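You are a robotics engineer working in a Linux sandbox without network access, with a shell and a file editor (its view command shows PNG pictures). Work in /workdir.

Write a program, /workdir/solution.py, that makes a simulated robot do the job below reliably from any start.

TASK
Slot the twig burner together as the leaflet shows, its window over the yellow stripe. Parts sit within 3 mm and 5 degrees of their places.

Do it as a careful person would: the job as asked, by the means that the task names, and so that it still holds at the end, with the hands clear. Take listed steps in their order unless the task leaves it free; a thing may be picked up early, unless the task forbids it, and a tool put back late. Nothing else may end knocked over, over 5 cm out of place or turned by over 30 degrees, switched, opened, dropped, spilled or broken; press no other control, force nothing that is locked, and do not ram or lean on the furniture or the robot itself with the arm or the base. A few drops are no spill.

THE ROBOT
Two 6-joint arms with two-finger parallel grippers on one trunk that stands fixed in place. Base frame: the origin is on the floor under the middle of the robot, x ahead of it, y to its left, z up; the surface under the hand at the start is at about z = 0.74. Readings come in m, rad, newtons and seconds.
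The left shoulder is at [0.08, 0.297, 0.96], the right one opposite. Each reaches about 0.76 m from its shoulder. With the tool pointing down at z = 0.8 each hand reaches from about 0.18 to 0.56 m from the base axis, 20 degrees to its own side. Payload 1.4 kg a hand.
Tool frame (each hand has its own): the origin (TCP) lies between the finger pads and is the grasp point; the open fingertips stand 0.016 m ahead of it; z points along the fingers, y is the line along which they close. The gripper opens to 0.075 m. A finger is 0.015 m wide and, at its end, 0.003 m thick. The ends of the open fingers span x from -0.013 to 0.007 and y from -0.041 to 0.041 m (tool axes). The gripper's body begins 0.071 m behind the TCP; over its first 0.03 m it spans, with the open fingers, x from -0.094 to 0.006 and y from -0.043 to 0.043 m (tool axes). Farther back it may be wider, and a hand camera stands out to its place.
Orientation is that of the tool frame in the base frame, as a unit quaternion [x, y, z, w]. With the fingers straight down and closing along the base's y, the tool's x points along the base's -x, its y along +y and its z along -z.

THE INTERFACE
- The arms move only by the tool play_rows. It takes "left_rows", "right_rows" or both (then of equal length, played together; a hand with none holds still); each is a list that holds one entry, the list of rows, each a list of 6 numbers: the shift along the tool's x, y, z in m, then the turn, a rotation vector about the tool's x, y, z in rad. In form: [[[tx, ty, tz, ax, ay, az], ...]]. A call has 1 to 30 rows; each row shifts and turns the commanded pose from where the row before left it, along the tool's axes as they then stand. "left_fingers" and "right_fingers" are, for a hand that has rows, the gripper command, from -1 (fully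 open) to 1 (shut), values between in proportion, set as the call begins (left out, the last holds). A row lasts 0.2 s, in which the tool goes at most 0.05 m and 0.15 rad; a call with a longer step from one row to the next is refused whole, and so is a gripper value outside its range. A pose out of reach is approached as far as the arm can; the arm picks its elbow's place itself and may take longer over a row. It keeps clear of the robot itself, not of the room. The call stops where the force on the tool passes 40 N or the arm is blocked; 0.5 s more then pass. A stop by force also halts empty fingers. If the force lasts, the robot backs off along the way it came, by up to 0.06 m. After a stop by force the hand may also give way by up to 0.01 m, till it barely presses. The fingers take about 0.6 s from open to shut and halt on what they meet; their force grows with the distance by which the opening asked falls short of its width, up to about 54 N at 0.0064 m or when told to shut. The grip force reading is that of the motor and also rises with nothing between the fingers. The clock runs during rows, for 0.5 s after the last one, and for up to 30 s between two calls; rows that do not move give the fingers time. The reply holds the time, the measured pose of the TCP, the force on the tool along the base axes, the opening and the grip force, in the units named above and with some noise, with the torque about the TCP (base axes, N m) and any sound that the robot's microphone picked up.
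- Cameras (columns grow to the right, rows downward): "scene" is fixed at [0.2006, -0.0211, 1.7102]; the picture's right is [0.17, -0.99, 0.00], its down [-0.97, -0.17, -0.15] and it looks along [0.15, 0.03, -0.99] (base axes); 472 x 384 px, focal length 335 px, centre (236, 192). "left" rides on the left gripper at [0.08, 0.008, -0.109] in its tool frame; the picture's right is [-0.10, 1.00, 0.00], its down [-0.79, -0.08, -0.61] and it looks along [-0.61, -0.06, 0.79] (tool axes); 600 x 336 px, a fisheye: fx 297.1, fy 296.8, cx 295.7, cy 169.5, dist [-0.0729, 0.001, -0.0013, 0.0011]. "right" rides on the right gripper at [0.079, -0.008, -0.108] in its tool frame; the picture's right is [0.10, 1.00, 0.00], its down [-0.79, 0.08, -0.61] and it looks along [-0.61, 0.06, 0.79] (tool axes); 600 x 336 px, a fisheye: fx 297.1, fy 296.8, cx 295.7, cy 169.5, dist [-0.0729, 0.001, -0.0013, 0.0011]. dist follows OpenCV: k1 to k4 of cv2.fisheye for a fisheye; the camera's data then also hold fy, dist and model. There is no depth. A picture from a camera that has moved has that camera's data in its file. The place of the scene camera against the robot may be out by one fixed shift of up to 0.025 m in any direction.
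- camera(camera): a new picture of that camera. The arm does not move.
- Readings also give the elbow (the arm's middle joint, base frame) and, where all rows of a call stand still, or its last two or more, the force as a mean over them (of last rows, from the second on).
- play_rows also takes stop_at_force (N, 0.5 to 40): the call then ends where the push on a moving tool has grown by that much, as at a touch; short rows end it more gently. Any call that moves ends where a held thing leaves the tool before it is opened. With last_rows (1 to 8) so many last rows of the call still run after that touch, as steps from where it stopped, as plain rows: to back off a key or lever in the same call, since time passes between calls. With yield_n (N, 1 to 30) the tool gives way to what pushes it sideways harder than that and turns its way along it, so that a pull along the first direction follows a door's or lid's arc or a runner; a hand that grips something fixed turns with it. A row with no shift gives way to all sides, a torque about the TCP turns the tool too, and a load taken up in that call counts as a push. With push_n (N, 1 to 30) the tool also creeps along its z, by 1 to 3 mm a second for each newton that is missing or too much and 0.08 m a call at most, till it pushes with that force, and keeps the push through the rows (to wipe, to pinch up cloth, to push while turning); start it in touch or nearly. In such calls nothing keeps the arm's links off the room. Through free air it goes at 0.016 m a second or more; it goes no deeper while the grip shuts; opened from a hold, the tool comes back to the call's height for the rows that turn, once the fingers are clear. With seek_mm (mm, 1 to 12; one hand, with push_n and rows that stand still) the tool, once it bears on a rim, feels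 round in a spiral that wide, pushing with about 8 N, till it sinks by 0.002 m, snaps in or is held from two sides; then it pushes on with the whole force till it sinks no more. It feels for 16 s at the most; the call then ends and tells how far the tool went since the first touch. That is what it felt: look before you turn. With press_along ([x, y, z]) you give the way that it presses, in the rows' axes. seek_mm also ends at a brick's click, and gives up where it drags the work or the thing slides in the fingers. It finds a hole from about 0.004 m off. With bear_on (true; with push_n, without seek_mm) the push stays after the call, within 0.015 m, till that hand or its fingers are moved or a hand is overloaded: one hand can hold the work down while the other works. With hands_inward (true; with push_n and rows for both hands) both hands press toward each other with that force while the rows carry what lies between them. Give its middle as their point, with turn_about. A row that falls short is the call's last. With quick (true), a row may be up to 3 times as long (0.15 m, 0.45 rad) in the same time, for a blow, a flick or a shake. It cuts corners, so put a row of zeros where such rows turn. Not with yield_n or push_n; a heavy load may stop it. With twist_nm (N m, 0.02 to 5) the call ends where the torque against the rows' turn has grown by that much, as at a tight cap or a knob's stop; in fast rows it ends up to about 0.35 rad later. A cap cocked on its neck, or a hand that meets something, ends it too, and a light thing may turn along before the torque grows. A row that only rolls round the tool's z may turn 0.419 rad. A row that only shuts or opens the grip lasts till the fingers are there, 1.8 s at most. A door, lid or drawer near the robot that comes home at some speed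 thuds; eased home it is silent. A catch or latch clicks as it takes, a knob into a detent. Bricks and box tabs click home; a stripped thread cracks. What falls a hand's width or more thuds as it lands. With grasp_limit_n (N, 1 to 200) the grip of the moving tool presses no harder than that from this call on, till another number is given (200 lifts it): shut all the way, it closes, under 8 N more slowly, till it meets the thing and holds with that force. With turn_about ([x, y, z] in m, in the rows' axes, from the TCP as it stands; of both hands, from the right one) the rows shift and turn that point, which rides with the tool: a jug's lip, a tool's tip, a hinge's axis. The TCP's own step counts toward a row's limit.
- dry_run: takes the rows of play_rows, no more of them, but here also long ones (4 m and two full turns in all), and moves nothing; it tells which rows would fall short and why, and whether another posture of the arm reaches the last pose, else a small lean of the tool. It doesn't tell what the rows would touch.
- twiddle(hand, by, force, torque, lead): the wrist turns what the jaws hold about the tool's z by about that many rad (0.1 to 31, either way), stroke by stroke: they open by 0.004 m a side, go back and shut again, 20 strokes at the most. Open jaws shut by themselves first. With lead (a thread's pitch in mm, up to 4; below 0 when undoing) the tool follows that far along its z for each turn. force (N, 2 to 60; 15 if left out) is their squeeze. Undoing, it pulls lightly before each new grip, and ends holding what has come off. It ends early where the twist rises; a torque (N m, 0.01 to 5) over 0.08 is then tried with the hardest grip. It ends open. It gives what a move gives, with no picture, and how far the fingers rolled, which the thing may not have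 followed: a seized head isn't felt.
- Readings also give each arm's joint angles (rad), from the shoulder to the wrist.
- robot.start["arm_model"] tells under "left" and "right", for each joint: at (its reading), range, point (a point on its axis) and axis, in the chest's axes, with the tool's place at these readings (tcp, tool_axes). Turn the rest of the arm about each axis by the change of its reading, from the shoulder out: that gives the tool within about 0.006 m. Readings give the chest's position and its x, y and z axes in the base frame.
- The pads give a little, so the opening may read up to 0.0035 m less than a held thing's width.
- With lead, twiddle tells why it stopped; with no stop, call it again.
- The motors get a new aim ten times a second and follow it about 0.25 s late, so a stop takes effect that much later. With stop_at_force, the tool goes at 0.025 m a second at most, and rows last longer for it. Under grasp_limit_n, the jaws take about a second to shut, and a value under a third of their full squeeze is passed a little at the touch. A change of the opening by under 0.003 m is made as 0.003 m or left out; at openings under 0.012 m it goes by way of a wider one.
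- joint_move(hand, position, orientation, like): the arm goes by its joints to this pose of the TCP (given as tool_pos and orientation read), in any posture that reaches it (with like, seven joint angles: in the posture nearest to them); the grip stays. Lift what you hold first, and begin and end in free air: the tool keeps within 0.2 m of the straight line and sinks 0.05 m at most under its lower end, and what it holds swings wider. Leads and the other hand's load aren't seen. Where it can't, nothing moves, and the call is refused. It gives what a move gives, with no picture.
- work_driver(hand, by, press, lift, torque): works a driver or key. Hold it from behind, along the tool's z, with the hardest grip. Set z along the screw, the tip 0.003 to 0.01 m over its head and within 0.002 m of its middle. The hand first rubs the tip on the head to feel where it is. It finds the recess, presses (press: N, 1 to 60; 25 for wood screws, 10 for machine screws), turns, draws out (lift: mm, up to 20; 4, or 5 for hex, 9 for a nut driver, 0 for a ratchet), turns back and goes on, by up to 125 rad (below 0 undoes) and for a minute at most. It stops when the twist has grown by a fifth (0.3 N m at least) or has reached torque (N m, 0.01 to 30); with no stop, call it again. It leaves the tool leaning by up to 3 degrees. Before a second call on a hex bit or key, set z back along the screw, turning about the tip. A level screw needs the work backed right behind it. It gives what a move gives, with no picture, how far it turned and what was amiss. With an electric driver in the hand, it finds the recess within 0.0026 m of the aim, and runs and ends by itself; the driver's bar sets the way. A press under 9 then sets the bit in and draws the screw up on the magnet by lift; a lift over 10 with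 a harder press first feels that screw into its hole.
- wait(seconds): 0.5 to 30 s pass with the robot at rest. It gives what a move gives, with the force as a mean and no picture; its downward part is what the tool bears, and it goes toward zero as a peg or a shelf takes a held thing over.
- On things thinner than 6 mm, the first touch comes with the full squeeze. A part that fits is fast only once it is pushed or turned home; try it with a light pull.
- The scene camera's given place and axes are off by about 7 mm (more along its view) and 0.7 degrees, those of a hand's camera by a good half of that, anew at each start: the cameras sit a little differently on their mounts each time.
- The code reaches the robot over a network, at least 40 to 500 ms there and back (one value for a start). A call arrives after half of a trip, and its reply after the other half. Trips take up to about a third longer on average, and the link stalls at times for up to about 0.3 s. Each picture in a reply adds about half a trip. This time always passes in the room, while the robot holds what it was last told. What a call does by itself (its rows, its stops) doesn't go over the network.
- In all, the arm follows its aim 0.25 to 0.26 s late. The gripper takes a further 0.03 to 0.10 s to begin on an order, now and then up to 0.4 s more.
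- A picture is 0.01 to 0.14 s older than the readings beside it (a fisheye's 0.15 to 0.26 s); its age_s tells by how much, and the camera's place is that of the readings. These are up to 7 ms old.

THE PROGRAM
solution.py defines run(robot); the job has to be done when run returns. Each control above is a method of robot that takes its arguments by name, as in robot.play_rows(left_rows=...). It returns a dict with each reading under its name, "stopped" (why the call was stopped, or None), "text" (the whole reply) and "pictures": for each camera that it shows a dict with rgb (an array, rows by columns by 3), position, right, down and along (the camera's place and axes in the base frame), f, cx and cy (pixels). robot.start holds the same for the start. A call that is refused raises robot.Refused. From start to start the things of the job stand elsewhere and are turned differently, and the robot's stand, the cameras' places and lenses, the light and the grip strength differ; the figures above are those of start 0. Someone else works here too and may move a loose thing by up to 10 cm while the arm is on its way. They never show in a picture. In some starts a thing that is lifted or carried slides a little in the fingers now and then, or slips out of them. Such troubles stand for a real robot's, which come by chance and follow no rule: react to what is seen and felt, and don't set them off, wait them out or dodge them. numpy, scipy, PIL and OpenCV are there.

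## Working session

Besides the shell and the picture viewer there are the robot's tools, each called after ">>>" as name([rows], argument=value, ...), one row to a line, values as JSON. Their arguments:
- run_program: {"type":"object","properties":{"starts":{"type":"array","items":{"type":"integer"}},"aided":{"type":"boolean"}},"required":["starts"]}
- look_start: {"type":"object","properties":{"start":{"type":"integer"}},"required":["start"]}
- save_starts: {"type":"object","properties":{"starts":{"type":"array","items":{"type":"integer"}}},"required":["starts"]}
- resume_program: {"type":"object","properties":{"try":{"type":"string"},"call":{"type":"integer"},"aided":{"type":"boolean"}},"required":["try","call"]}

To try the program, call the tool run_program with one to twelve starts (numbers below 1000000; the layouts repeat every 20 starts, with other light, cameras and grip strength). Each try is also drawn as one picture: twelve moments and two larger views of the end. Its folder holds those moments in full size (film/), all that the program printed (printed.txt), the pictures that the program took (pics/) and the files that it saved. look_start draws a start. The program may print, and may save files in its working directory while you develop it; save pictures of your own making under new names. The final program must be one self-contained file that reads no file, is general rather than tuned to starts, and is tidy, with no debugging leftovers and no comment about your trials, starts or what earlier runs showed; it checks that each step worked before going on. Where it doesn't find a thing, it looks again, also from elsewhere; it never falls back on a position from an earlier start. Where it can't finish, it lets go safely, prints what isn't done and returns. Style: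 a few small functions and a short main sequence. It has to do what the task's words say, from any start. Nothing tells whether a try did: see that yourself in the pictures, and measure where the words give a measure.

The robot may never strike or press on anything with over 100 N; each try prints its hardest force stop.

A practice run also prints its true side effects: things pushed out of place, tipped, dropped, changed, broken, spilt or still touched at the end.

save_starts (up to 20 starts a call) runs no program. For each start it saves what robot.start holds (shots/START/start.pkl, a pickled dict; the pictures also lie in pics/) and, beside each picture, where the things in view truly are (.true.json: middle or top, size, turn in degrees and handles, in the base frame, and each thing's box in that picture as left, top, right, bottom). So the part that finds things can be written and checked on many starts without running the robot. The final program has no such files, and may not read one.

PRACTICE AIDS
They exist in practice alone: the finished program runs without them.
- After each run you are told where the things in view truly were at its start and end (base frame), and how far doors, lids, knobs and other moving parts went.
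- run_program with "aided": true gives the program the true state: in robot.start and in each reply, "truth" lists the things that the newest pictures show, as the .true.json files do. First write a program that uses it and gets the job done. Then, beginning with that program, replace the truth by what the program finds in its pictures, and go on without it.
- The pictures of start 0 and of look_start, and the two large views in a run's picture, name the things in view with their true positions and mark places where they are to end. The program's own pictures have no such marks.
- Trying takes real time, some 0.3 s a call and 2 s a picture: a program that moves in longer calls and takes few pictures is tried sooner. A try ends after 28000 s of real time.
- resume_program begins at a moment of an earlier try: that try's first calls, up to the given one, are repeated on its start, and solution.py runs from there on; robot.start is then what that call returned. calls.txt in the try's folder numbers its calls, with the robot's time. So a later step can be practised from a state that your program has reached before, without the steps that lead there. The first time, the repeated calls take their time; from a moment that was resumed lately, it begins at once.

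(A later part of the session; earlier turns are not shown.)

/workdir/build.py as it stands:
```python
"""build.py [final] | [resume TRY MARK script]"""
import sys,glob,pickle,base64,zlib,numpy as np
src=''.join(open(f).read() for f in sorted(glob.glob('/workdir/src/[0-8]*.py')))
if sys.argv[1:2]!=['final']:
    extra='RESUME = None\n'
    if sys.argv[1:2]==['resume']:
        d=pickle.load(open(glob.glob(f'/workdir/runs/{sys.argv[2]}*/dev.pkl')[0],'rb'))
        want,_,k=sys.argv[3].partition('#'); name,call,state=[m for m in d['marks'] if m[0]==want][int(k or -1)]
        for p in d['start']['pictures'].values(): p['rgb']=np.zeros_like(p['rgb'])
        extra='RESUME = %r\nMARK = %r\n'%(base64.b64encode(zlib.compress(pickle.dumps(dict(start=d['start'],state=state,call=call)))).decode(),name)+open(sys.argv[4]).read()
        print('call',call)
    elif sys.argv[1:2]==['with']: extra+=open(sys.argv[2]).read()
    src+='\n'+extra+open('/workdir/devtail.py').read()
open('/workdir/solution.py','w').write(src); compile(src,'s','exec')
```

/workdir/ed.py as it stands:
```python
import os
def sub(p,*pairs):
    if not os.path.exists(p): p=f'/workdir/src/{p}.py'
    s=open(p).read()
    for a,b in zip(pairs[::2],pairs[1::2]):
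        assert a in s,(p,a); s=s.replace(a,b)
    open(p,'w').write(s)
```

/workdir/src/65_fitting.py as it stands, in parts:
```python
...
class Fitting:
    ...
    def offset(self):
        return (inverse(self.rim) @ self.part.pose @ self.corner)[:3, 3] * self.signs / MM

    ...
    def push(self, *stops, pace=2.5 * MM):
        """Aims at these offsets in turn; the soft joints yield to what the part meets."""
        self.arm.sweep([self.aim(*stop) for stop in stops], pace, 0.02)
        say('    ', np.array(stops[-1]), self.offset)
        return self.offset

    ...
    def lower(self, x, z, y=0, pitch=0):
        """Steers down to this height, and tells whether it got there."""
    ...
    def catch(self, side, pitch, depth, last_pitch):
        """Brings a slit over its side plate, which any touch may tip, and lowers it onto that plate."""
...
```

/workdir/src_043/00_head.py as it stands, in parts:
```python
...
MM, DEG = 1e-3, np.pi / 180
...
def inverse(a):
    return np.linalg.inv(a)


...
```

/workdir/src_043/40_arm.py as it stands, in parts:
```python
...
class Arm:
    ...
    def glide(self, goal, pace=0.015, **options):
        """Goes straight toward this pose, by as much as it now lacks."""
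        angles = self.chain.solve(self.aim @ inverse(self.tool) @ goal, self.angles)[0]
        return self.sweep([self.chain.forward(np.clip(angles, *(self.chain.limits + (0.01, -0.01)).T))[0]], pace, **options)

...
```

```bash
cd /workdir && python3 - <<'E'
from ed import sub
sub('65_fitting',
'''    def catch(self, side, pitch, depth, last_pitch):
        """Brings a slit over its side plate, which any touch may tip, and lowers it onto that plate."""''',
'''    def catch(self, side, pitch, depth, righting=0.):
        """Brings a slit over its side plate, which any touch may tip, and lowers it onto that plate,
        losing `righting` degrees of tilt for each mm of lean so that the other slit does not bind."""''',
'''self.lower(x, depth, pitch=last_pitch):''','''self.lower(x, depth, pitch=pitch + righting * max(x, 0)):''',
'''self.catch(first, pitch, -63.5, pitch) and self.catch(second, -pitch, -61, -3.5):''','''self.catch(first, pitch, -63.5) and self.catch(second, -pitch, -61, 0.35):''')
E
for p in grate liner 'side plate'; do echo "== $p"; ./fa 043 "$p" 4 | grep -A1 ' M$' | grep -v '^--' | cut -c1-220; done; for p in grate liner 'side plate' flue bar; do for r in 032 034 037 043; do echo -n "$p $r: $(./fa $r "$p" 5 | grep -c ' M$')/$(./fa $r "$p" 5 | wc -l)  "; done; echo; done
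```

```text
== grate
124 f -3,-4,-2 -3,-1,-4 -2,-1,-5 3,-2,-5 -2,-3,-1 M
124 f -5,-5,-3 -4,-2,-4 -5,2,-5 -4,1,-7 1,-1,-5 -1,0,-8 L
125 f -3,-4,-4 -3,0,-4 -3,-1,-5 2,-2,-5 -3,-2,-2 M
125 f -2,-3,-4 -2,-1,-4 -2,-1,-5 2,-2,-5 -3,-4,-3 M
125 f -2,-5,-5 -2,-4,-5 -3,1,-4 -5,0,-6 -1,0,-5 2,-1,-5 0,0,-8 L
150 f -2,-2,-4 -2,2,-5 -3,1,-5 2,0,-5 -2,4,-4 M
150 f -3,-4,-2 -3,2,-5 -3,2,-6 3,1,-6 0,6,-6 M
150 f -1,-2,-3 -1,2,-4 -3,0,-4 4,-1,-4 0,-1,-8 L
== liner
120 l -4,-2,2 -4,2,-0 -6,6,0 M
120 l -3,-4,-2 -3,-3,-2 -3,-1,-2 -3,1,-6 -4,0,-6 0,1,-5 0,0,-9 L
122 r -4,-4,3 M
122 r -3,-4,-0 -4,-2,-1 -4,2,-2 -3,0,-6 1,-1,-5 -1,-1,-8 L
128 r  M
128 r -3,-3,-1 -3,-3,-1 -3,0,-1 -4,0,-2 -4,2,-2 -4,0,-7 0,-2,-6 0,0,-8 L
131 l  M
131 l -4,-2,0 -4,-1,-0 -4,1,-5 -4,0,-5 0,0,-4 -1,0,-8 L
132 l  M
132 l -4,-3,-2 -4,-2,-2 -4,0,-6 -6,0,-5 0,1,-5 1,2,-5 0,1,-9 L
150 l  M
150 l -4,-1,3 -5,3,0 -6,6,-1 M
150 l -4,-4,-2 -4,-3,-1 -4,-1,-5 -6,-2,-5 -3,-1,-5 -1,0,-4 0,1,-4 0,1,-4 -1,-1,-8 L
== side plate
120 l -2,-3,0 -2,-2,0 -3,-1,0 -3,0,0 -4,3,-3 -3,0,-4 -2,-1,-3 -2,-2,-3 -3,0,-1 M
120 l -5,-5,1 -5,-4,1 -5,-4,0 -5,-2,0 -6,2,-2 -5,0,-3 -4,-1,-3 3,-1,-3 -1,-1,-7 L
121 r -5,-3,1 -5,-2,1 -5,-1,1 -4,0,1 -4,1,0 -4,2,0 -6,-2,0 M
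121 r -5,-3,1 -5,-2,1 -5,-2,0 -5,0,0 -5,0,0 -4,2,0 -6,-1,0 M
121 r -4,-3,1 -4,-2,0 -4,-1,0 -3,0,0 -3,1,0 -2,5,-3 -4,1,-3 -2,3,-3 -1,3,-3 2,3,-3 0,2,-7 L
127 r  M
127 r -5,-3,1 -5,0,1 -4,1,-2 -5,2,-2 1,2,-2 -1,1,-7 L
grate 032: 0/12  grate 034: 1/12  grate 037: 1/12  grate 043: 5/17  
liner 032: 17/40  liner 034: 6/27  liner 037: 3/25  liner 043: 7/28  
side plate 032: 23/42  side plate 034: 1/21  side plate 037: 4/25  side plate 043: 4/24  
flue 032: 0/9  flue 034: 5/14  flue 037: 0/10  flue 043: 1/10  
bar 032: 0/17  bar 034: 1/19  bar 037: 4/24  bar 043: 0/18  
```

```bash
cd /workdir && for s in 128 131 132; do ./lg 043_start$s | grep -B4 -A8 -m1 '> missed' | cut -c1-170; echo; done;  ./lg 043_start150 | sed -n '/mark pick fire/,/mark pick left liner/p' | cut -c1-170
```

```text
 grip right (0, 20, 0, 0, 0.0, 0.0)
 > gripped off [127.4 -184.8 1.9] [-0. 0. 7.3] F [-0.8 -0.4 0.8] w 0.0128 lag [-0.2 -1.4 2.5] tcp in part [-0.3 0.1 106.1] call 108
 > lifted off [126.5 -184.7 34.8] [-0.2 0. 7.2] F [-1. 0. -2.5] w 0.0128 lag [-6.1 -3. -14.3] tcp in part [0.6 -0. 106.5] call 111
== mark fit right liner call 114
 > missed off [7.4 2.6 23.3] [0.6 -1.5 -0. ] F [-3.5 -3. -3.1] w 0.0126 lag [-3.6 -5.8 -7.1] tcp in part [3. 0.2 118. ] call 125
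 [-3. -3. -3.5 5. 4. ] [-2.6 -3.2 -1.2]
 [-3. -3. -3.9 5. 4. 0. 6. ] [-2.7 -2.7 -1.3]
 [-3. -3. -4.3 5. 4. 0. 12. ] [-3.3 0.1 -1.1]
 [-3. -3. -4.7 5. 4. 0. 18. ] [-3.5 -0.3 -1.6]
 [-3. -3. -5.1 5. 4. 0. 24. ] [-4.4 2. -2.5]
 [-3 0 -9 5 4 0 3] [-3.8 -0.1 -6.8]
 [0. 0. -8. 5. 4. 13.5 4. ] [-0.2 -1.5 -5.9]
 [0. 0. -17.] [-0.2 -0. -8.1]

 grip right (0, 35, 0, 0, 0.0, 0.0)
 > gripped off [101.4 -154.1 1.7] [0. 0. -2.8] F [0.1 0.4 0.2] w 0.0128 lag [-1.5 0.9 0.4] tcp in part [-2. -0.1 104.9] call 70
 > lifted off [105.6 -154. 40.1] [-0.1 -1.2 -2.6] F [1.4 0.8 -2.1] w 0.0128 lag [-6.9 -3.7 -17.3] tcp in part [-2.2 -0.1 105. ] call 74
== mark fit left liner call 77
 > missed off [2.1 -1.3 20.7] [-0.9 0.6 -0. ] F [0.3 -0.4 -3.1] w 0.0128 lag [-5.7 -4.2 -21.5] tcp in part [-1.8 -0.1 104.9] call 89
 [-3. -3. -3.5 5. 4. ] [-3.7 -2.5 0.3]
 [-3. -3. -3.9 5. 4. 0. 6. ] [-4.5 -0.8 -0.5]
 [-3. -3. -4.3 5. 4. 0. 12. ] [-3.8 0.8 -4.7]
 [-3 0 -9 5 4 0 3] [-4.4 0. -4.8]
 [0. 0. -8. 5. 4. 13.5 4. ] [0.2 0.3 -4.4]
 [0. 0. -17.] [-0.7 0.3 -8.1]
 > tried off [1.8 -0.3 -0.2] [0.2 0.1 -0. ] F [-0.5 -1. 0. ] w 0.0128 lag [-5.4 -2.2 -4.1] tcp in part [-1. -0.1 104.7] call 106
 > left off [1.5 -0.4 -0.6] [0. 0. 0.1] F [-1.3 -0.4 -0.5] w 0.0257 lag [-0.6 -0.9 -7.7] tcp in part [-1.3 -0.2 144.4] call 111

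 grip right (0, 30, 0, 0, 0.0, 0.0)
 > gripped off [102.6 -180.2 1.9] [0.1 0. -3.4] F [-0.7 -0.4 0.1] w 0.0126 lag [-1.6 0.5 2.3] tcp in part [-2.1 -0.1 107.9] call 75
 > lifted off [105.2 -181.8 41.7] [-0.1 -0.9 -3.5] F [-0.7 0.2 -2.3] w 0.0126 lag [-6. -1.5 -13.6] tcp in part [-1.5 -0. 109.4] call 79
== mark fit left liner call 82
 > missed off [1.4 -1.7 20.8] [-0.6 0.6 0. ] F [-1.4 -2.2 -2.9] w 0.0126 lag [-3.8 -2.1 -17.7] tcp in part [-1.3 0. 109.4] call 93
 [-3. -3. -3.5 5. 4. ] [-3.9 -2.9 -2. ]
 [-3. -3. -3.9 5. 4. 0. 6. ] [-3.9 -1.8 -2.1]
 [-3. -3. -4.3 5. 4. 0. 12. ] [-3.9 0.4 -5.9]
 [-3 0 -9 5 4 0 3] [-5.6 0.5 -4.8]
 [0. 0. -8. 5. 4. 13.5 4. ] [-0.2 1. -5.2]
 [0. 0. -8. 5. 4. 16.2 4. ] [0.8 1.8 -4.8]
 [0. 0. -17.] [-0.3 1.1 -9.4]
 > tried off [2.4 0.3 -0.8] [0.1 -0.4 -0.1] F [0.3 2.3 1.3] w 0.0126 lag [-4.5 -5.6 -5.2] tcp in part [-1.4 0. 109.4] call 111

== mark pick fire grate call 12
 grip right (0, 30, 0, 11, 0.6, 0.0)
 grip right (0, 30, 0, 11, 0.9, 0.0)
 > gripped off [129.6 -259.8 -3.4] [-0. -0.1 -23.2] F [-1.1 -0.2 0.2] w 0.0532 lag [-0.2 0.3 -1.1] tcp in part [-1.2 -0.9 28.7] call 33
 > lifted off [132.4 -256.3 28.9] [11. -2.6 -23.5] F [-2.7 -1.1 -1.6] w 0.0528 lag [-10.2 -0.9 -17.7] tcp in part [-1.2 0. 28.7] call 36
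== mark fit fire grate call 39
 [-3. -3. -3.5 5. 4. ] [-2.2 -2.3 -4.1]
 [-3. -3. -3.9 5. 4. 0. 6. ] [-2. 1.7 -4.8]
 [-3 0 -9 5 4 0 3] [-2.6 1.3 -5. ]
 [0. 0. -8. 5. 4. 13.5 4. ] [2.3 -0.1 -4.8]
 [0. 0. -17.] [-1.9 4.1 -4.5]
 > missed off [-1.6 -5.4 15.5] [-1.1 0.5 0.3] F [-1.3 -2. -2.8] w 0.0524 lag [-8.7 -5.2 -18.6] tcp in part [-0.9 -0.3 30.6] call 56
 [-3. -3. -3.5 5. 4. ] [-3.3 -3.6 -2. ]
 [-3. -3. -3.9 5. 4. 0. 6. ] [-2.8 2.1 -4.6]
 [-3 0 -9 5 4 0 3] [-3.4 1.8 -5.6]
 [0. 0. -8. 5. 4. 13.5 4. ] [2.6 1. -5.5]
 [0. 0. -17.] [-0.5 6.5 -6.4]
 > tried off [0.9 -6.3 1.1] [-1.1 -0.2 -0.1] F [-1.2 -1.2 3.7] w 0.0524 lag [-6.4 -8.9 2.8] tcp in part [-0.7 -0.3 30.6] call 72
 > missed off [-0.5 -7.7 21.2] [-0.3 0.2 -0.1] F [2.8 2.5 -2.7] w 0.0524 lag [-7.8 -5.1 -15.3] tcp in part [-0.6 -0.3 30.5] call 75
 [-3. -3. -3.5 5. 4. ] [-1.4 -2.1 -3.3]
 [-3. -3. -3.9 5. 4. 0. 6. ] [-1.3 1.5 -3.6]
 [-3 0 -9 5 4 0 3] [-2.8 0.1 -4.3]
 [0. 0. -8. 5. 4. 13.5 4. ] [3.5 -1.1 -4.4]
 [0. 0. -17.] [-0.1 -0.8 -7.7]
 > tried off [0.4 1.2 0. ] [-0.3 -0.3 0. ] F [1.8 1. 2.2] w 0.0521 lag [-5.8 -5.8 0.2] tcp in part [-0.9 -0.3 30.7] call 90
 > left off [-0.6 0.6 -0.2] [0. -0. 0.1] F [0.1 0. 0.5] w 0.0661 lag [-1.7 -2.1 -6.1] tcp in part [-0.9 -0.1 71.4] call 95
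== mark pick left liner call 96
```

```bash
cd /workdir && python3 - <<'E'
from ed import sub
sub('65_fitting',
'''        self.arm.glide(goal, pace=3 * MM)
        free = self.offset[2] < offsets[2] + 5
        if free:
            self.lag = self.arm.aim @ inverse(self.arm.tool)
        return free
''','''        for _ in range(2):
            self.arm.glide(goal, pace=3 * MM)
            if self.offset[2] < offsets[2] + 4:
                self.lag = self.arm.aim @ inverse(self.arm.tool)
                return True
        return False
''',
'''        self.push((0, 0, -9, 0, pitch, bear, firm), (0, 0, -12, 0, -0.5, bear - 3, firm), (0, 0, -self.depth - 9))''',
'''        self.push((0, 0, -8, roll, pitch, bear, 1.35 * firm), (0, 0, -9, 0, pitch, bear, firm),
                  (0, 0, -12, 0, -0.5, bear - 3, firm), (0, 0, -self.depth - 9))''')
E
python3 build.py
```

```text
(no output)
```

>>> run_program(starts=[124,134,135,137,138,139,140,141,142,143,144,145])

```text
start 124: the program ran to its end; ended at 830 s after 561 calls; force stops 0; side effects: none; picture: runs/045_start124/film.png
truly, at the start (base frame, m): side plate middle [0.446, 0.246, 0.808], turned 0.0 degrees; side plate middle [0.446, 0.21, 0.808], turned 0.0 degrees; plain plate middle [0.446, 0.174, 0.801], turned 0.0 degrees; window plate middle [0.446, 0.138, 0.801], turned 0.0 degrees; fire grate middle [0.416, -0.316, 0.752], turned -107.0 degrees; firebrick liner middle [0.424, -0.113, 0.803], turned -70.0 degrees; firebrick liner middle [0.442, -0.162, 0.803], turned -70.0 degrees; flue top middle [0.267, -0.144, 0.75], turned 152.0 degrees; lower pot bar middle [0.298, 0.229, 0.762], turned 2.0 degrees; upper pot bar middle [0.299, 0.189, 0.762], turned 2.0 degrees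; bar comb middle [0.299, 0.209, 0.749], turned -88.0 degrees; plate comb middle [0.446, 0.192, 0.756], turned -90.0 degrees; liner comb middle [0.433, -0.137, 0.752], turned -70.0 degrees; burner foot plate middle [0.375, 0.025, 0.746], turned -90.0 degrees; leaflet middle [0.646, -0.034, 0.873], turned -96.0 degrees; blanket middle [0.419, -0.477, 0.763], its own corners [[0.283, -0.474, 0.741], [0.389, -0.522, 0.741], [0.487, -0.43, 0.745], [0.446, -0.562, 0.741]], 21% lying open
truly, at the end (base frame, m): side plate middle [0.374, -0.023, 0.807], turned 0.0 degrees; side plate middle [0.374, 0.073, 0.807], turned 0.0 degrees; plain plate middle [0.423, 0.025, 0.807], turned -90.0 degrees; window plate middle [0.327, 0.025, 0.807], turned -90.0 degrees; fire grate middle [0.374, 0.025, 0.756], turned -90.0 degrees; firebrick liner middle [0.375, 0.061, 0.801], turned -90.0 degrees; flue top middle [0.375, 0.024, 0.872], turned 90.0 degrees; lower pot bar middle [0.374, 0.024, 0.885], turned 0.0 degrees; upper pot bar middle [0.375, 0.024, 0.885], turned -90.0 degrees; blanket middle [0.419, -0.477, 0.763], its own corners [[0.283, -0.474, 0.741], [0.389, -0.522, 0.741], [0.487, -0.43, 0.745], [0.446, -0.562, 0.741]], 21% lying open; bar comb middle [0.299, 0.209, 0.749], turned -89.0 degrees; plate comb middle [0.446, 0.193, 0.756], turned -90.0 degrees; liner comb middle [0.433, -0.137, 0.752], turned -70.0 degrees
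calls 561 pics 157 cpu 75

start 134: the program ran to its end; ended at 820 s after 558 calls; force stops 0; side effects: none; picture: runs/045_start134/film.png
truly, at the start (base frame, m): side plate middle [0.429, 0.266, 0.808], turned 1.0 degrees; side plate middle [0.43, 0.23, 0.808], turned 1.0 degrees; plain plate middle [0.43, 0.194, 0.801], turned 1.0 degrees; window plate middle [0.431, 0.158, 0.801], turned 1.0 degrees; fire grate middle [0.216, -0.131, 0.752], turned 107.0 degrees; firebrick liner middle [0.513, -0.099, 0.803], turned -93.0 degrees; firebrick liner middle [0.511, -0.151, 0.803], turned -93.0 degrees; flue top middle [0.368, -0.216, 0.75], turned -134.0 degrees; lower pot bar middle [0.264, 0.222, 0.762], turned -18.0 degrees; upper pot bar middle [0.251, 0.184, 0.762], turned -18.0 degrees; burner foot plate middle [0.375, 0.025, 0.746], turned -90.0 degrees; bar comb middle [0.257, 0.203, 0.749], turned -108.0 degrees; plate comb middle [0.43, 0.212, 0.756], turned -89.0 degrees; liner comb middle [0.512, -0.125, 0.752], turned -93.0 degrees; leaflet middle [0.678, 0.037, 0.873], turned -89.0 degrees
truly, at the end (base frame, m): side plate middle [0.375, -0.023, 0.807], turned 0.0 degrees; side plate middle [0.375, 0.073, 0.807], turned 0.0 degrees; plain plate middle [0.423, 0.025, 0.807], turned -90.0 degrees; window plate middle [0.327, 0.025, 0.807], turned -90.0 degrees; fire grate middle [0.376, 0.026, 0.756], turned -90.0 degrees; firebrick liner middle [0.375, 0.061, 0.801], turned -90.0 degrees; flue top middle [0.374, 0.024, 0.872], turned -90.0 degrees; lower pot bar middle [0.374, 0.024, 0.885], turned 0.0 degrees; upper pot bar middle [0.374, 0.024, 0.885], turned -90.0 degrees; blanket middle [0.419, -0.477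, 0.763], its own corners [[0.283, -0.474, 0.741], [0.389, -0.522, 0.741], [0.488, -0.43, 0.745], [0.446, -0.562, 0.741]], 21% lying open; bar comb middle [0.257, 0.203, 0.749], turned -109.0 degrees; plate comb middle [0.43, 0.213, 0.756], turned -89.0 degrees; liner comb middle [0.512, -0.127, 0.752], turned -93.0 degrees
calls 558 pics 156 cpu 95

start 135: the program ran to its end; ended at 824 s after 521 calls; force stops 0; side effects: none; picture: runs/045_start135/film.png
truly, at the start (base frame, m): side plate middle [0.496, 0.264, 0.808], turned 1.0 degrees; side plate middle [0.496, 0.228, 0.808], turned 1.0 degrees; plain plate middle [0.497, 0.192, 0.801], turned 1.0 degrees; window plate middle [0.497, 0.156, 0.801], turned 1.0 degrees; fire grate middle [0.226, 0.022, 0.752], turned 80.0 degrees; firebrick liner middle [0.486, -0.1, 0.803], turned -80.0 degrees; firebrick liner middle [0.495, -0.151, 0.803], turned -80.0 degrees; flue top middle [0.382, -0.265, 0.75], turned -11.0 degrees; lower pot bar middle [0.279, 0.215, 0.762], turned 15.0 degrees; upper pot bar middle [0.289, 0.176, 0.762], turned 15.0 degrees; bar comb middle [0.284, 0.195, 0.749], turned -75.0 degrees; burner foot plate middle [0.375, 0.025, 0.746], turned -90.0 degrees; plate comb middle [0.496, 0.21, 0.756], turned -89.0 degrees; liner comb middle [0.491, -0.126, 0.752], turned -80.0 degrees; leaflet middle [0.674, 0.025, 0.873], turned -90.0 degrees
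truly, at the end (base frame, m): side plate middle [0.376, -0.023, 0.807], turned 1.0 degrees; side plate middle [0.375, 0.073, 0.807], turned 1.0 degrees; plain plate middle [0.423, 0.025, 0.807], turned -90.0 degrees; window plate middle [0.327, 0.024, 0.807], turned -90.0 degrees; fire grate middle [0.375, 0.026, 0.756], turned 90.0 degrees; firebrick liner middle [0.376, 0.061, 0.801], turned -90.0 degrees; flue top middle [0.376, 0.025, 0.872], turned -90.0 degrees; lower pot bar middle [0.376, 0.025, 0.885], turned 0.0 degrees; upper pot bar middle [0.376, 0.025, 0.885], turned -90.0 degrees; blanket middle [0.419, -0.477, 0.763], its own corners [[0.283, -0.474, 0.741], [0.389, -0.522, 0.741], [0.487, -0.43, 0.745], [0.446, -0.562, 0.741]], 21% lying open; bar comb middle [0.282, 0.199, 0.749], turned -75.0 degrees; plate comb middle [0.496, 0.211, 0.756], turned -89.0 degrees; liner comb middle [0.49, -0.127, 0.752], turned -80.0 degrees
calls 521 pics 152 cpu 88

start 137: the program ran to its end; ended at 710 s after 490 calls; force stops 0; side effects: none; picture: runs/045_start137/film.png
truly, at the start (base frame, m): side plate middle [0.487, 0.262, 0.808], turned -7.0 degrees; side plate middle [0.483, 0.226, 0.808], turned -7.0 degrees; plain plate middle [0.478, 0.19, 0.801], turned -7.0 degrees; window plate middle [0.474, 0.155, 0.801], turned -7.0 degrees; fire grate middle [0.285, -0.244, 0.752], turned 179.0 degrees; firebrick liner middle [0.545, -0.118, 0.803], turned -106.0 degrees; firebrick liner middle [0.531, -0.168, 0.803], turned -106.0 degrees; flue top middle [0.4, -0.155, 0.75], turned -83.0 degrees; lower pot bar middle [0.33, 0.238, 0.762], turned -3.0 degrees; upper pot bar middle [0.328, 0.198, 0.762], turned -3.0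 degrees; burner foot plate middle [0.425, 0.025, 0.746], turned -90.0 degrees; liner comb middle [0.538, -0.143, 0.752], turned -106.0 degrees; bar comb middle [0.329, 0.218, 0.749], turned -93.0 degrees; plate comb middle [0.481, 0.208, 0.756], turned -97.0 degrees; leaflet middle [0.717, 0.01, 0.873], turned -92.0 degrees
truly, at the end (base frame, m): side plate middle [0.426, -0.023, 0.807], turned 0.0 degrees; side plate middle [0.426, 0.073, 0.807], turned 0.0 degrees; plain plate middle [0.473, 0.025, 0.807], turned -90.0 degrees; window plate middle [0.377, 0.024, 0.807], turned -90.0 degrees; fire grate middle [0.426, 0.026, 0.756], turned 90.0 degrees; firebrick liner middle [0.425, 0.061, 0.801], turned -90.0 degrees; firebrick liner middle [0.425, -0.011, 0.801], turned -90.0 degrees; flue top middle [0.425, 0.025, 0.872], turned -90.0 degrees; lower pot bar middle [0.426, 0.026, 0.885], turned 0.0 degrees; upper pot bar middle [0.425, 0.026, 0.885], turned -90.0 degrees; blanket middle [0.469, -0.477, 0.763], its own corners [[0.333, -0.474, 0.741], [0.439, -0.522, 0.741], [0.537, -0.43, 0.745], [0.496, -0.562, 0.741]], 21% lying open; bar comb middle [0.328, 0.219, 0.749], turned -93.0 degrees; plate comb middle [0.481, 0.208, 0.756], turned -97.0 degrees; liner comb middle [0.537, -0.144, 0.752], turned -106.0 degrees
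calls 490 pics 144 cpu 61

start 138: the program ran to its end; ended at 771 s after 544 calls; force stops 0; side effects: none; picture: runs/045_start138/film.png
truly, at the start (base frame, m): side plate middle [0.486, 0.305, 0.808], turned -9.0 degrees; side plate middle [0.48, 0.269, 0.808], turned -9.0 degrees; plain plate middle [0.474, 0.234, 0.801], turned -9.0 degrees; window plate middle [0.468, 0.198, 0.801], turned -9.0 degrees; fire grate middle [0.271, 0.088, 0.752], turned 46.0 degrees; firebrick liner middle [0.545, -0.078, 0.803], turned -99.0 degrees; firebrick liner middle [0.537, -0.13, 0.803], turned -99.0 degrees; flue top middle [0.339, -0.11, 0.75], turned -81.0 degrees; lower pot bar middle [0.333, 0.248, 0.762], turned -16.0 degrees; upper pot bar middle [0.322, 0.21, 0.762], turned -16.0 degrees; burner foot plate middle [0.425, 0.075, 0.746], turned -90.0 degrees; bar comb middle [0.327, 0.229, 0.749], turned -106.0 degrees; plate comb middle [0.477, 0.251, 0.756], turned -99.0 degrees; liner comb middle [0.541, -0.104, 0.752], turned -99.0 degrees
truly, at the end (base frame, m): side plate middle [0.426, 0.027, 0.807], turned 0.0 degrees; side plate middle [0.426, 0.123, 0.807], turned 0.0 degrees; plain plate middle [0.473, 0.075, 0.807], turned -90.0 degrees; window plate middle [0.378, 0.075, 0.807], turned -90.0 degrees; fire grate middle [0.426, 0.076, 0.756], turned -90.0 degrees; firebrick liner middle [0.426, 0.111, 0.801], turned -90.0 degrees; flue top middle [0.425, 0.076, 0.872], turned -90.0 degrees; lower pot bar middle [0.425, 0.076, 0.884], turned 0.0 degrees; upper pot bar middle [0.425, 0.076, 0.884], turned -90.0 degrees; blanket middle [0.469, -0.427, 0.763], its own corners [[0.333, -0.424, 0.741], [0.439, -0.472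, 0.741], [0.538, -0.38, 0.745], [0.496, -0.512, 0.741]], 21% lying open; bar comb middle [0.327, 0.229, 0.749], turned -106.0 degrees; plate comb middle [0.477, 0.251, 0.756], turned -99.0 degrees; burner foot plate middle [0.425, 0.075, 0.746], turned -90.0 degrees
calls 544 pics 151 cpu 87

start 139: the program ran to its end; ended at 808 s after 575 calls; force stops 0; side effects: none; picture: runs/045_start139/film.png
truly, at the start (base frame, m): side plate middle [0.541, 0.242, 0.808], turned -1.0 degrees; side plate middle [0.54, 0.206, 0.808], turned -1.0 degrees; plain plate middle [0.54, 0.17, 0.801], turned -1.0 degrees; window plate middle [0.539, 0.134, 0.801], turned -1.0 degrees; fire grate middle [0.281, -0.097, 0.752], turned 79.0 degrees; firebrick liner middle [0.562, -0.13, 0.803], turned -89.0 degrees; firebrick liner middle [0.563, -0.182, 0.803], turned -89.0 degrees; flue top middle [0.357, -0.285, 0.75], turned -7.0 degrees; lower pot bar middle [0.34, 0.198, 0.762], turned 5.0 degrees; upper pot bar middle [0.344, 0.158, 0.762], turned 5.0 degrees; bar comb middle [0.342, 0.178, 0.749], turned -85.0 degrees; plate comb middle [0.54, 0.188, 0.756], turned -91.0 degrees; burner foot plate middle [0.425, 0.025, 0.746], turned -90.0 degrees; liner comb middle [0.563, -0.156, 0.752], turned -89.0 degrees
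truly, at the end (base frame, m): side plate middle [0.425, -0.023, 0.807], turned 0.0 degrees; side plate middle [0.426, 0.073, 0.807], turned 0.0 degrees; plain plate middle [0.473, 0.025, 0.807], turned -90.0 degrees; window plate middle [0.377, 0.024, 0.807], turned -90.0 degrees; fire grate middle [0.425, 0.025, 0.756], turned 90.0 degrees; firebrick liner middle [0.425, 0.061, 0.801], turned -90.0 degrees; flue top middle [0.425, 0.025, 0.872], turned -90.0 degrees; lower pot bar middle [0.425, 0.025, 0.884], turned 0.0 degrees; upper pot bar middle [0.425, 0.025, 0.884], turned -90.0 degrees; blanket middle [0.469, -0.477, 0.763], its own corners [[0.333, -0.474, 0.741], [0.439, -0.522, 0.741], [0.537, -0.43, 0.745], [0.496, -0.562, 0.741]], 21% lying open; bar comb middle [0.341, 0.182, 0.749], turned -86.0 degrees; plate comb middle [0.54, 0.188, 0.756], turned -91.0 degrees; liner comb middle [0.563, -0.157, 0.752], turned -89.0 degrees
calls 575 pics 156 cpu 62

start 140: the program ran to its end; ended at 815 s after 589 calls; force stops 0; side effects: none; picture: runs/045_start140/film.png
truly, at the start (base frame, m): side plate middle [0.443, 0.311, 0.808], turned -1.0 degrees; side plate middle [0.442, 0.275, 0.808], turned -1.0 degrees; plain plate middle [0.442, 0.239, 0.801], turned -1.0 degrees; window plate middle [0.441, 0.203, 0.801], turned -1.0 degrees; fire grate middle [0.233, -0.049, 0.752], turned -4.0 degrees; firebrick liner middle [0.51, -0.109, 0.803], turned -91.0 degrees; firebrick liner middle [0.509, -0.161, 0.803], turned -91.0 degrees; flue top middle [0.345, -0.19, 0.75], turned 3.0 degrees; lower pot bar middle [0.229, 0.221, 0.762], turned 8.0 degrees; upper pot bar middle [0.235, 0.181, 0.762], turned 8.0 degrees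; burner foot plate middle [0.375, 0.075, 0.746], turned -90.0 degrees; bar comb middle [0.232, 0.201, 0.749], turned -82.0 degrees; liner comb middle [0.51, -0.135, 0.752], turned -91.0 degrees; plate comb middle [0.442, 0.257, 0.756], turned -91.0 degrees; leaflet middle [0.678, 0.067, 0.873], turned -90.0 degrees
truly, at the end (base frame, m): side plate middle [0.376, 0.027, 0.807], turned 0.0 degrees; side plate middle [0.376, 0.123, 0.807], turned 0.0 degrees; plain plate middle [0.423, 0.075, 0.807], turned -90.0 degrees; window plate middle [0.328, 0.074, 0.807], turned -90.0 degrees; fire grate middle [0.375, 0.075, 0.756], turned -90.0 degrees; firebrick liner middle [0.375, 0.111, 0.801], turned -90.0 degrees; firebrick liner middle [0.375, 0.039, 0.801], turned -90.0 degrees; flue top middle [0.376, 0.074, 0.872], turned -90.0 degrees; lower pot bar middle [0.375, 0.074, 0.885], turned 0.0 degrees; upper pot bar middle [0.375, 0.074, 0.885], turned -90.0 degrees; blanket middle [0.419, -0.427, 0.763], its own corners [[0.283, -0.424, 0.741], [0.389, -0.472, 0.741], [0.488, -0.38, 0.745], [0.446, -0.512, 0.741]], 21% lying open; plate comb middle [0.442, 0.257, 0.756], turned -91.0 degrees; bar comb middle [0.231, 0.202, 0.749], turned -82.0 degrees; burner foot plate middle [0.375, 0.075, 0.746], turned -90.0 degrees; liner comb middle [0.509, -0.137, 0.752], turned -91.0 degrees
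calls 589 pics 163 cpu 65

start 141: the program ran to its end; ended at 1294 s after 717 calls; force stops 0; side effects: none; picture: runs/045_start141/film.png
truly, at the start (base frame, m): side plate middle [0.437, 0.353, 0.808], turned 9.0 degrees; side plate middle [0.443, 0.317, 0.808], turned 9.0 degrees; plain plate middle [0.448, 0.281, 0.801], turned 9.0 degrees; window plate middle [0.454, 0.246, 0.801], turned 9.0 degrees; fire grate middle [0.236, 0.15, 0.752], turned 139.0 degrees; firebrick liner middle [0.491, -0.005, 0.803], turned -89.0 degrees; firebrick liner middle [0.492, -0.057, 0.803], turned -89.0 degrees; flue top middle [0.299, -0.068, 0.75], turned 114.0 degrees; lower pot bar middle [0.251, 0.342, 0.762], turned 17.0 degrees; upper pot bar middle [0.263, 0.303, 0.762], turned 17.0 degrees; burner foot plate middle [0.375, 0.125, 0.746], turned -90.0 degrees; bar comb middle [0.257, 0.322, 0.749], turned -73.0 degrees; liner comb middle [0.491, -0.031, 0.752], turned -89.0 degrees; plate comb middle [0.446, 0.299, 0.756], turned -81.0 degrees; leaflet middle [0.665, 0.151, 0.873], turned -93.0 degrees
truly, at the end (base frame, m): side plate middle [0.376, 0.077, 0.807], turned 0.0 degrees; side plate middle [0.375, 0.173, 0.807], turned 0.0 degrees; plain plate middle [0.423, 0.126, 0.807], turned -89.0 degrees; window plate middle [0.327, 0.125, 0.807], turned -90.0 degrees; fire grate middle [0.375, 0.125, 0.756], turned 90.0 degrees; firebrick liner middle [0.375, 0.161, 0.801], turned -90.0 degrees; flue top middle [0.375, 0.126, 0.872], turned -90.0 degrees; lower pot bar middle [0.375, 0.125, 0.884], turned 0.0 degrees; upper pot bar middle [0.375, 0.125, 0.884], turned -90.0 degrees; bar comb middle [0.257, 0.322, 0.749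], turned -74.0 degrees; blanket middle [0.419, -0.377, 0.763], its own corners [[0.283, -0.374, 0.741], [0.389, -0.422, 0.741], [0.487, -0.33, 0.745], [0.446, -0.462, 0.741]], 21% lying open; plate comb middle [0.445, 0.299, 0.756], turned -81.0 degrees; burner foot plate middle [0.375, 0.125, 0.746], turned -90.0 degrees
Setback: the fire grate is not to be found.
Setback: the fire grate is not to be found.
Setback: the fire grate is not to be found.
calls 717 pics 231 cpu 138

start 142: the program ran to its end; ended at 803 s after 522 calls; force stops 0; side effects: none; picture: runs/045_start142/film.png
truly, at the start (base frame, m): side plate middle [0.518, 0.262, 0.808], turned -2.0 degrees; side plate middle [0.517, 0.226, 0.808], turned -2.0 degrees; plain plate middle [0.515, 0.19, 0.801], turned -2.0 degrees; window plate middle [0.514, 0.154, 0.801], turned -2.0 degrees; fire grate middle [0.289, 0.132, 0.752], turned -93.0 degrees; firebrick liner middle [0.45, -0.167, 0.803], turned -75.0 degrees; firebrick liner middle [0.463, -0.217, 0.803], turned -75.0 degrees; flue top middle [0.303, -0.238, 0.75], turned -156.0 degrees; lower pot bar middle [0.363, 0.25, 0.762], turned 0.0 degrees; upper pot bar middle [0.363, 0.21, 0.762], turned 0.0 degrees; bar comb middle [0.363, 0.23, 0.749], turned -90.0 degrees; plate comb middle [0.516, 0.208, 0.756], turned -92.0 degrees; burner foot plate middle [0.425, 0.025, 0.746], turned -90.0 degrees; liner comb middle [0.456, -0.192, 0.752], turned -75.0 degrees
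truly, at the end (base frame, m): side plate middle [0.424, -0.023, 0.807], turned 0.0 degrees; side plate middle [0.425, 0.073, 0.807], turned 0.0 degrees; plain plate middle [0.473, 0.025, 0.807], turned -90.0 degrees; window plate middle [0.377, 0.025, 0.807], turned -90.0 degrees; fire grate middle [0.425, 0.025, 0.756], turned -90.0 degrees; firebrick liner middle [0.425, 0.061, 0.801], turned -90.0 degrees; flue top middle [0.425, 0.025, 0.872], turned -90.0 degrees; lower pot bar middle [0.424, 0.024, 0.885], turned 0.0 degrees; upper pot bar middle [0.424, 0.025, 0.885], turned -90.0 degrees; blanket middle [0.469, -0.477, 0.763], its own corners [[0.333, -0.474, 0.741], [0.439, -0.522, 0.741], [0.537, -0.43, 0.745], [0.496, -0.562, 0.741]], 21% lying open; bar comb middle [0.363, 0.231, 0.749], turned -90.0 degrees; liner comb middle [0.456, -0.192, 0.752], turned -75.0 degrees; plate comb middle [0.516, 0.208, 0.756], turned -92.0 degrees
calls 522 pics 149 cpu 69

start 143: the program ran to its end; ended at 929 s after 532 calls; force stops 0; side effects: none; picture: runs/045_start143/film.png
truly, at the start (base frame, m): side plate middle [0.521, 0.197, 0.808], turned 0.0 degrees; side plate middle [0.521, 0.161, 0.808], turned 0.0 degrees; plain plate middle [0.521, 0.125, 0.801], turned 0.0 degrees; window plate middle [0.521, 0.089, 0.801], turned 0.0 degrees; fire grate middle [0.336, -0.241, 0.752], turned 147.0 degrees; firebrick liner middle [0.602, -0.165, 0.803], turned -94.0 degrees; firebrick liner middle [0.598, -0.217, 0.803], turned -94.0 degrees; flue top middle [0.466, -0.236, 0.75], turned -94.0 degrees; lower pot bar middle [0.338, 0.102, 0.762], turned -13.0 degrees; upper pot bar middle [0.329, 0.063, 0.762], turned -13.0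 degrees; bar comb middle [0.333, 0.082, 0.749], turned -103.0 degrees; plate comb middle [0.521, 0.143, 0.756], turned -90.0 degrees; burner foot plate middle [0.475, -0.025, 0.746], turned -90.0 degrees; liner comb middle [0.6, -0.191, 0.752], turned -94.0 degrees
truly, at the end (base frame, m): side plate middle [0.476, -0.073, 0.807], turned 0.0 degrees; side plate middle [0.476, 0.023, 0.807], turned 0.0 degrees; plain plate middle [0.524, -0.025, 0.807], turned 90.0 degrees; window plate middle [0.427, -0.025, 0.807], turned -90.0 degrees; fire grate middle [0.476, -0.024, 0.756], turned 90.0 degrees; firebrick liner middle [0.475, 0.012, 0.801], turned -90.0 degrees; firebrick liner middle [0.475, -0.061, 0.801], turned -90.0 degrees; flue top middle [0.475, -0.026, 0.872], turned -90.0 degrees; lower pot bar middle [0.475, -0.026, 0.885], turned 0.0 degrees; upper pot bar middle [0.475, -0.026, 0.885], turned 91.0 degrees; blanket middle [0.519, -0.527, 0.763], its own corners [[0.383, -0.524, 0.741], [0.489, -0.572, 0.741], [0.587, -0.48, 0.745], [0.546, -0.612, 0.741]], 21% lying open; bar comb middle [0.332, 0.077, 0.749], turned -103.0 degrees; plate comb middle [0.519, 0.141, 0.756], turned -89.0 degrees; liner comb middle [0.599, -0.194, 0.752], turned -94.0 degrees
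calls 532 pics 148 cpu 66

start 144: the program ran to its end; ended at 885 s after 524 calls; force stops 0; side effects: none; picture: runs/045_start144/film.png
truly, at the start (base frame, m): side plate middle [0.446, 0.247, 0.808], turned 0.0 degrees; side plate middle [0.446, 0.211, 0.808], turned 0.0 degrees; plain plate middle [0.446, 0.175, 0.801], turned 0.0 degrees; window plate middle [0.445, 0.139, 0.801], turned 0.0 degrees; fire grate middle [0.416, -0.315, 0.752], turned -107.0 degrees; firebrick liner middle [0.424, -0.113, 0.803], turned -70.0 degrees; firebrick liner middle [0.442, -0.161, 0.803], turned -70.0 degrees; flue top middle [0.267, -0.144, 0.75], turned 152.0 degrees; lower pot bar middle [0.298, 0.229, 0.762], turned 2.0 degrees; upper pot bar middle [0.299, 0.189, 0.762], turned 2.0 degrees; blanket middle [0.419, -0.477, 0.763], its own corners [[0.283, -0.474, 0.741], [0.389, -0.522, 0.741], [0.488, -0.43, 0.745], [0.446, -0.562, 0.741]], 21% lying open; bar comb middle [0.299, 0.209, 0.749], turned -88.0 degrees; liner comb middle [0.433, -0.137, 0.752], turned -70.0 degrees; plate comb middle [0.446, 0.193, 0.756], turned -90.0 degrees
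truly, at the end (base frame, m): side plate middle [0.374, -0.023, 0.807], turned 0.0 degrees; side plate middle [0.374, 0.073, 0.807], turned 1.0 degrees; plain plate middle [0.423, 0.026, 0.807], turned -90.0 degrees; window plate middle [0.327, 0.025, 0.807], turned -90.0 degrees; fire grate middle [0.374, 0.025, 0.756], turned -90.0 degrees; firebrick liner middle [0.375, 0.061, 0.801], turned -90.0 degrees; flue top middle [0.375, 0.025, 0.872], turned 90.0 degrees; lower pot bar middle [0.375, 0.025, 0.885], turned 0.0 degrees; upper pot bar middle [0.375, 0.025, 0.885], turned -90.0 degrees; blanket middle [0.419, -0.477, 0.763], its own corners [[0.283, -0.474, 0.741], [0.389, -0.522, 0.741], [0.488, -0.43, 0.745], [0.446, -0.562, 0.741]], 21% lying open; bar comb middle [0.298, 0.211, 0.749], turned -88.0 degrees; plate comb middle [0.446, 0.193, 0.756], turned -90.0 degrees; liner comb middle [0.433, -0.137, 0.752], turned -70.0 degrees
calls 524 pics 149 cpu 65

start 145: the program ran to its end; ended at 919 s after 536 calls; force stops 0; side effects: none; picture: runs/045_start145/film.png
truly, at the start (base frame, m): side plate middle [0.487, 0.309, 0.808], turned 5.0 degrees; side plate middle [0.49, 0.274, 0.808], turned 5.0 degrees; plain plate middle [0.493, 0.238, 0.801], turned 5.0 degrees; window plate middle [0.496, 0.202, 0.801], turned 5.0 degrees; fire grate middle [0.277, 0.113, 0.752], turned 158.0 degrees; firebrick liner middle [0.52, -0.057, 0.803], turned -104.0 degrees; firebrick liner middle [0.508, -0.108, 0.803], turned -104.0 degrees; flue top middle [0.308, -0.103, 0.75], turned -5.0 degrees; lower pot bar middle [0.35, 0.268, 0.762], turned 0.0 degrees; upper pot bar middle [0.35, 0.228, 0.762], turned 0.0 degrees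; bar comb middle [0.35, 0.248, 0.749], turned -90.0 degrees; burner foot plate middle [0.425, 0.075, 0.746], turned -90.0 degrees; plate comb middle [0.492, 0.256, 0.756], turned -85.0 degrees; liner comb middle [0.514, -0.082, 0.752], turned -104.0 degrees
truly, at the end (base frame, m): side plate middle [0.425, 0.027, 0.807], turned 0.0 degrees; side plate middle [0.425, 0.123, 0.807], turned 0.0 degrees; plain plate middle [0.473, 0.075, 0.807], turned -90.0 degrees; window plate middle [0.377, 0.075, 0.807], turned -90.0 degrees; fire grate middle [0.425, 0.075, 0.756], turned -90.0 degrees; firebrick liner middle [0.425, 0.111, 0.801], turned -90.0 degrees; flue top middle [0.425, 0.075, 0.872], turned 90.0 degrees; lower pot bar middle [0.425, 0.075, 0.884], turned 0.0 degrees; upper pot bar middle [0.425, 0.075, 0.884], turned -90.0 degrees; blanket middle [0.469, -0.427, 0.763], its own corners [[0.333, -0.424, 0.741], [0.439, -0.472, 0.741], [0.537, -0.38, 0.745], [0.496, -0.512, 0.741]], 21% lying open; bar comb middle [0.35, 0.249, 0.749], turned -90.0 degrees; plate comb middle [0.492, 0.256, 0.756], turned -85.0 degrees; burner foot plate middle [0.425, 0.075, 0.746], turned -90.0 degrees
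calls 536 pics 147 cpu 62
```

```bash
cd /workdir && cp -r src src_045 && ./sm 045 | head -150; wc -l src/*.py
```

```text
045_start124  |FG@30 r15 !51 the held thing left the to  * slip fire grate [ 396.8 -173.5  919.4]  S:s0.4 r15L11 * slip fire grate [371.1  24.3 744.6]  |LL@104 r15x |RL@165 r15 |RSP@205 l15 |LSP@250 l15 tops[ 36.6 -35.6] |PP@305 l30 |WP@363 l15 tops[ 35.8 -36.3] |FT@430 r15 |LPB@475 l15/20 |UPB@513 l15/20
045_start134  |FG@55 l30/-15 |LL@101 r15x |RL@162 r15 |RSP@214 l15 |LSP@263 l15 tops[ 36.2 -36.6] |PP@311 l30 |WP@370 l20 tops[ 36.4 -36.4] |FT@429 r15 |LPB@473 l15/35 |UPB@513 l10/35
045_start135  |FG@43 l-15 |LL@89 r15 |RL@133 r15 |RSP@178 l15 |LSP@225 l15 tops[ 35.9 -36.4] |PP@273 l25 |WP@326 l15 tops[ 36.3 -36.1] |FT@397 r15 |LPB@432 l10/35 |UPB@473 l10/20
045_start137  |FG@29 r15 |LL@69 r25 |RL@114 r15 |RSP@156 l15 |LSP@201 l15 tops[ 36.6 -35.9] |PP@249 l35 |WP@308 l15 tops[ 35.9 -36.8] |FT@372 r20 |LPB@410 l15 |UPB@445 l20/20
045_start138  |FG@37 r15/-15 |LL@79 r35 |RL@126 r15 |RSP@171 l15 |LSP@220 l15 tops[ 36.1 -36.5] |PP@272 l35 |WP@328 l15 tops[ 36.2 -36.5] |FT@384 l15x |LPB@468 l15 |UPB@504 l40/20
045_start139  |FG@28 l0/15 |LL@71 r20 |RL@118 r15x |RSP@181 l15 |LSP@226 l15 tops[ 36.1 -36.4] |PP@276 l40 |WP@337 l20x tops[ 37.4 -35.7] |FT@454 r15 |LPB@492 l15 |UPB@530 l15/-30
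045_start140  |FG@28 r15L11 |LL@67 r25x |RL@125 r15 |RSP@170 l15 |LSP@219 l15 tops[ 36.5 -36.4] |PP@267 l20x |WP@365 l15x tops[ 36.5 -36.4] |FT@463 r20 |LPB@504 l0 |UPB@544 l0/-30
045_start141  |FG@60  S:s0.51  S:l0.22  S:r0.33  S:l0.44  S:r0.55  S:l0.18  S:r0.23  S:l0.52  S:r0.57  |FG@111  S:s0.51  S:l0.2  S:r0.45  S:l0.56  S:r0.55  S:l0.18  !142 joint 4 at its end (1 is a  S:r0.24  S:l0.56  S:r0.56  |FG@163  S:s0.52  S:l0.2  S:r0.26  S:l0.53  S:r0.54  S:l0.19  S:r0.25  S:l0.42  S:r0.55  |FG@211  S:s0.51  S:l0.18  S:r0.26  S:l0.54  S:r0.55 l-10/15 |LL@281 l25 |RL@325 r20 |RSP@367 l15 |LSP@415 l15 tops[ 36.1 -36.4] |PP@464 l20 |WP@525 l15 tops[ 36.4 -36.1] |FT@597 l15 |LPB@635 l0/35 |UPB@674 l5/35
045_start142  |FG@37 l0 |LL@80 r20 |RL@122 r15 |RSP@175 l15 |LSP@226 l15 tops[ 36.2 -36. ] |PP@275 l40 |WP@341 l20 tops[ 36.8 -35.7] |FT@404 r15 |LPB@442 l15 |UPB@480 l20/20
045_start143  |FG@31  S:s0.64 r15 |LL@79 r25 |RL@128 r25 |RSP@176 l35 |LSP@227 l15 tops[ 35.3 -38.2] |PP@277 r55 |WP@337 l30 tops[ 36. -37.5] |FT@398 r15 |LPB@444 r20 |UPB@483 r30/20
045_start144  |FG@31 r15 |LL@73 r15 |RL@122 r15 |RSP@170 l15 |LSP@212 l15 tops[ 36.3 -36.5] |PP@256 l30 |WP@319 l15 tops[ 36.4 -36.2] |FT@382 r15 |LPB@424 l15/20x |UPB@479 l15/20
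045_start145  |FG@29 l15 |LL@77 l35 |RL@126 r15 |RSP@173 l15x |LSP@238 l15 tops[ 36.1 -36.2] |PP@291 l30 |WP@347 l15 tops[ 36.2 -36. ] |FT@413 l15 |LPB@457 l15 |UPB@491 l15/20
   79 src/00_head.py
   72 src/10_shape.py
   62 src/15_parts.py
  110 src/20_picture.py
   98 src/30_belief.py
   80 src/35_part.py
  205 src/40_arm.py
  176 src/50_bench.py
   91 src/55_search.py
  161 src/60_plan.py
  201 src/65_fitting.py
  398 src/70_job.py
 1733 total
```

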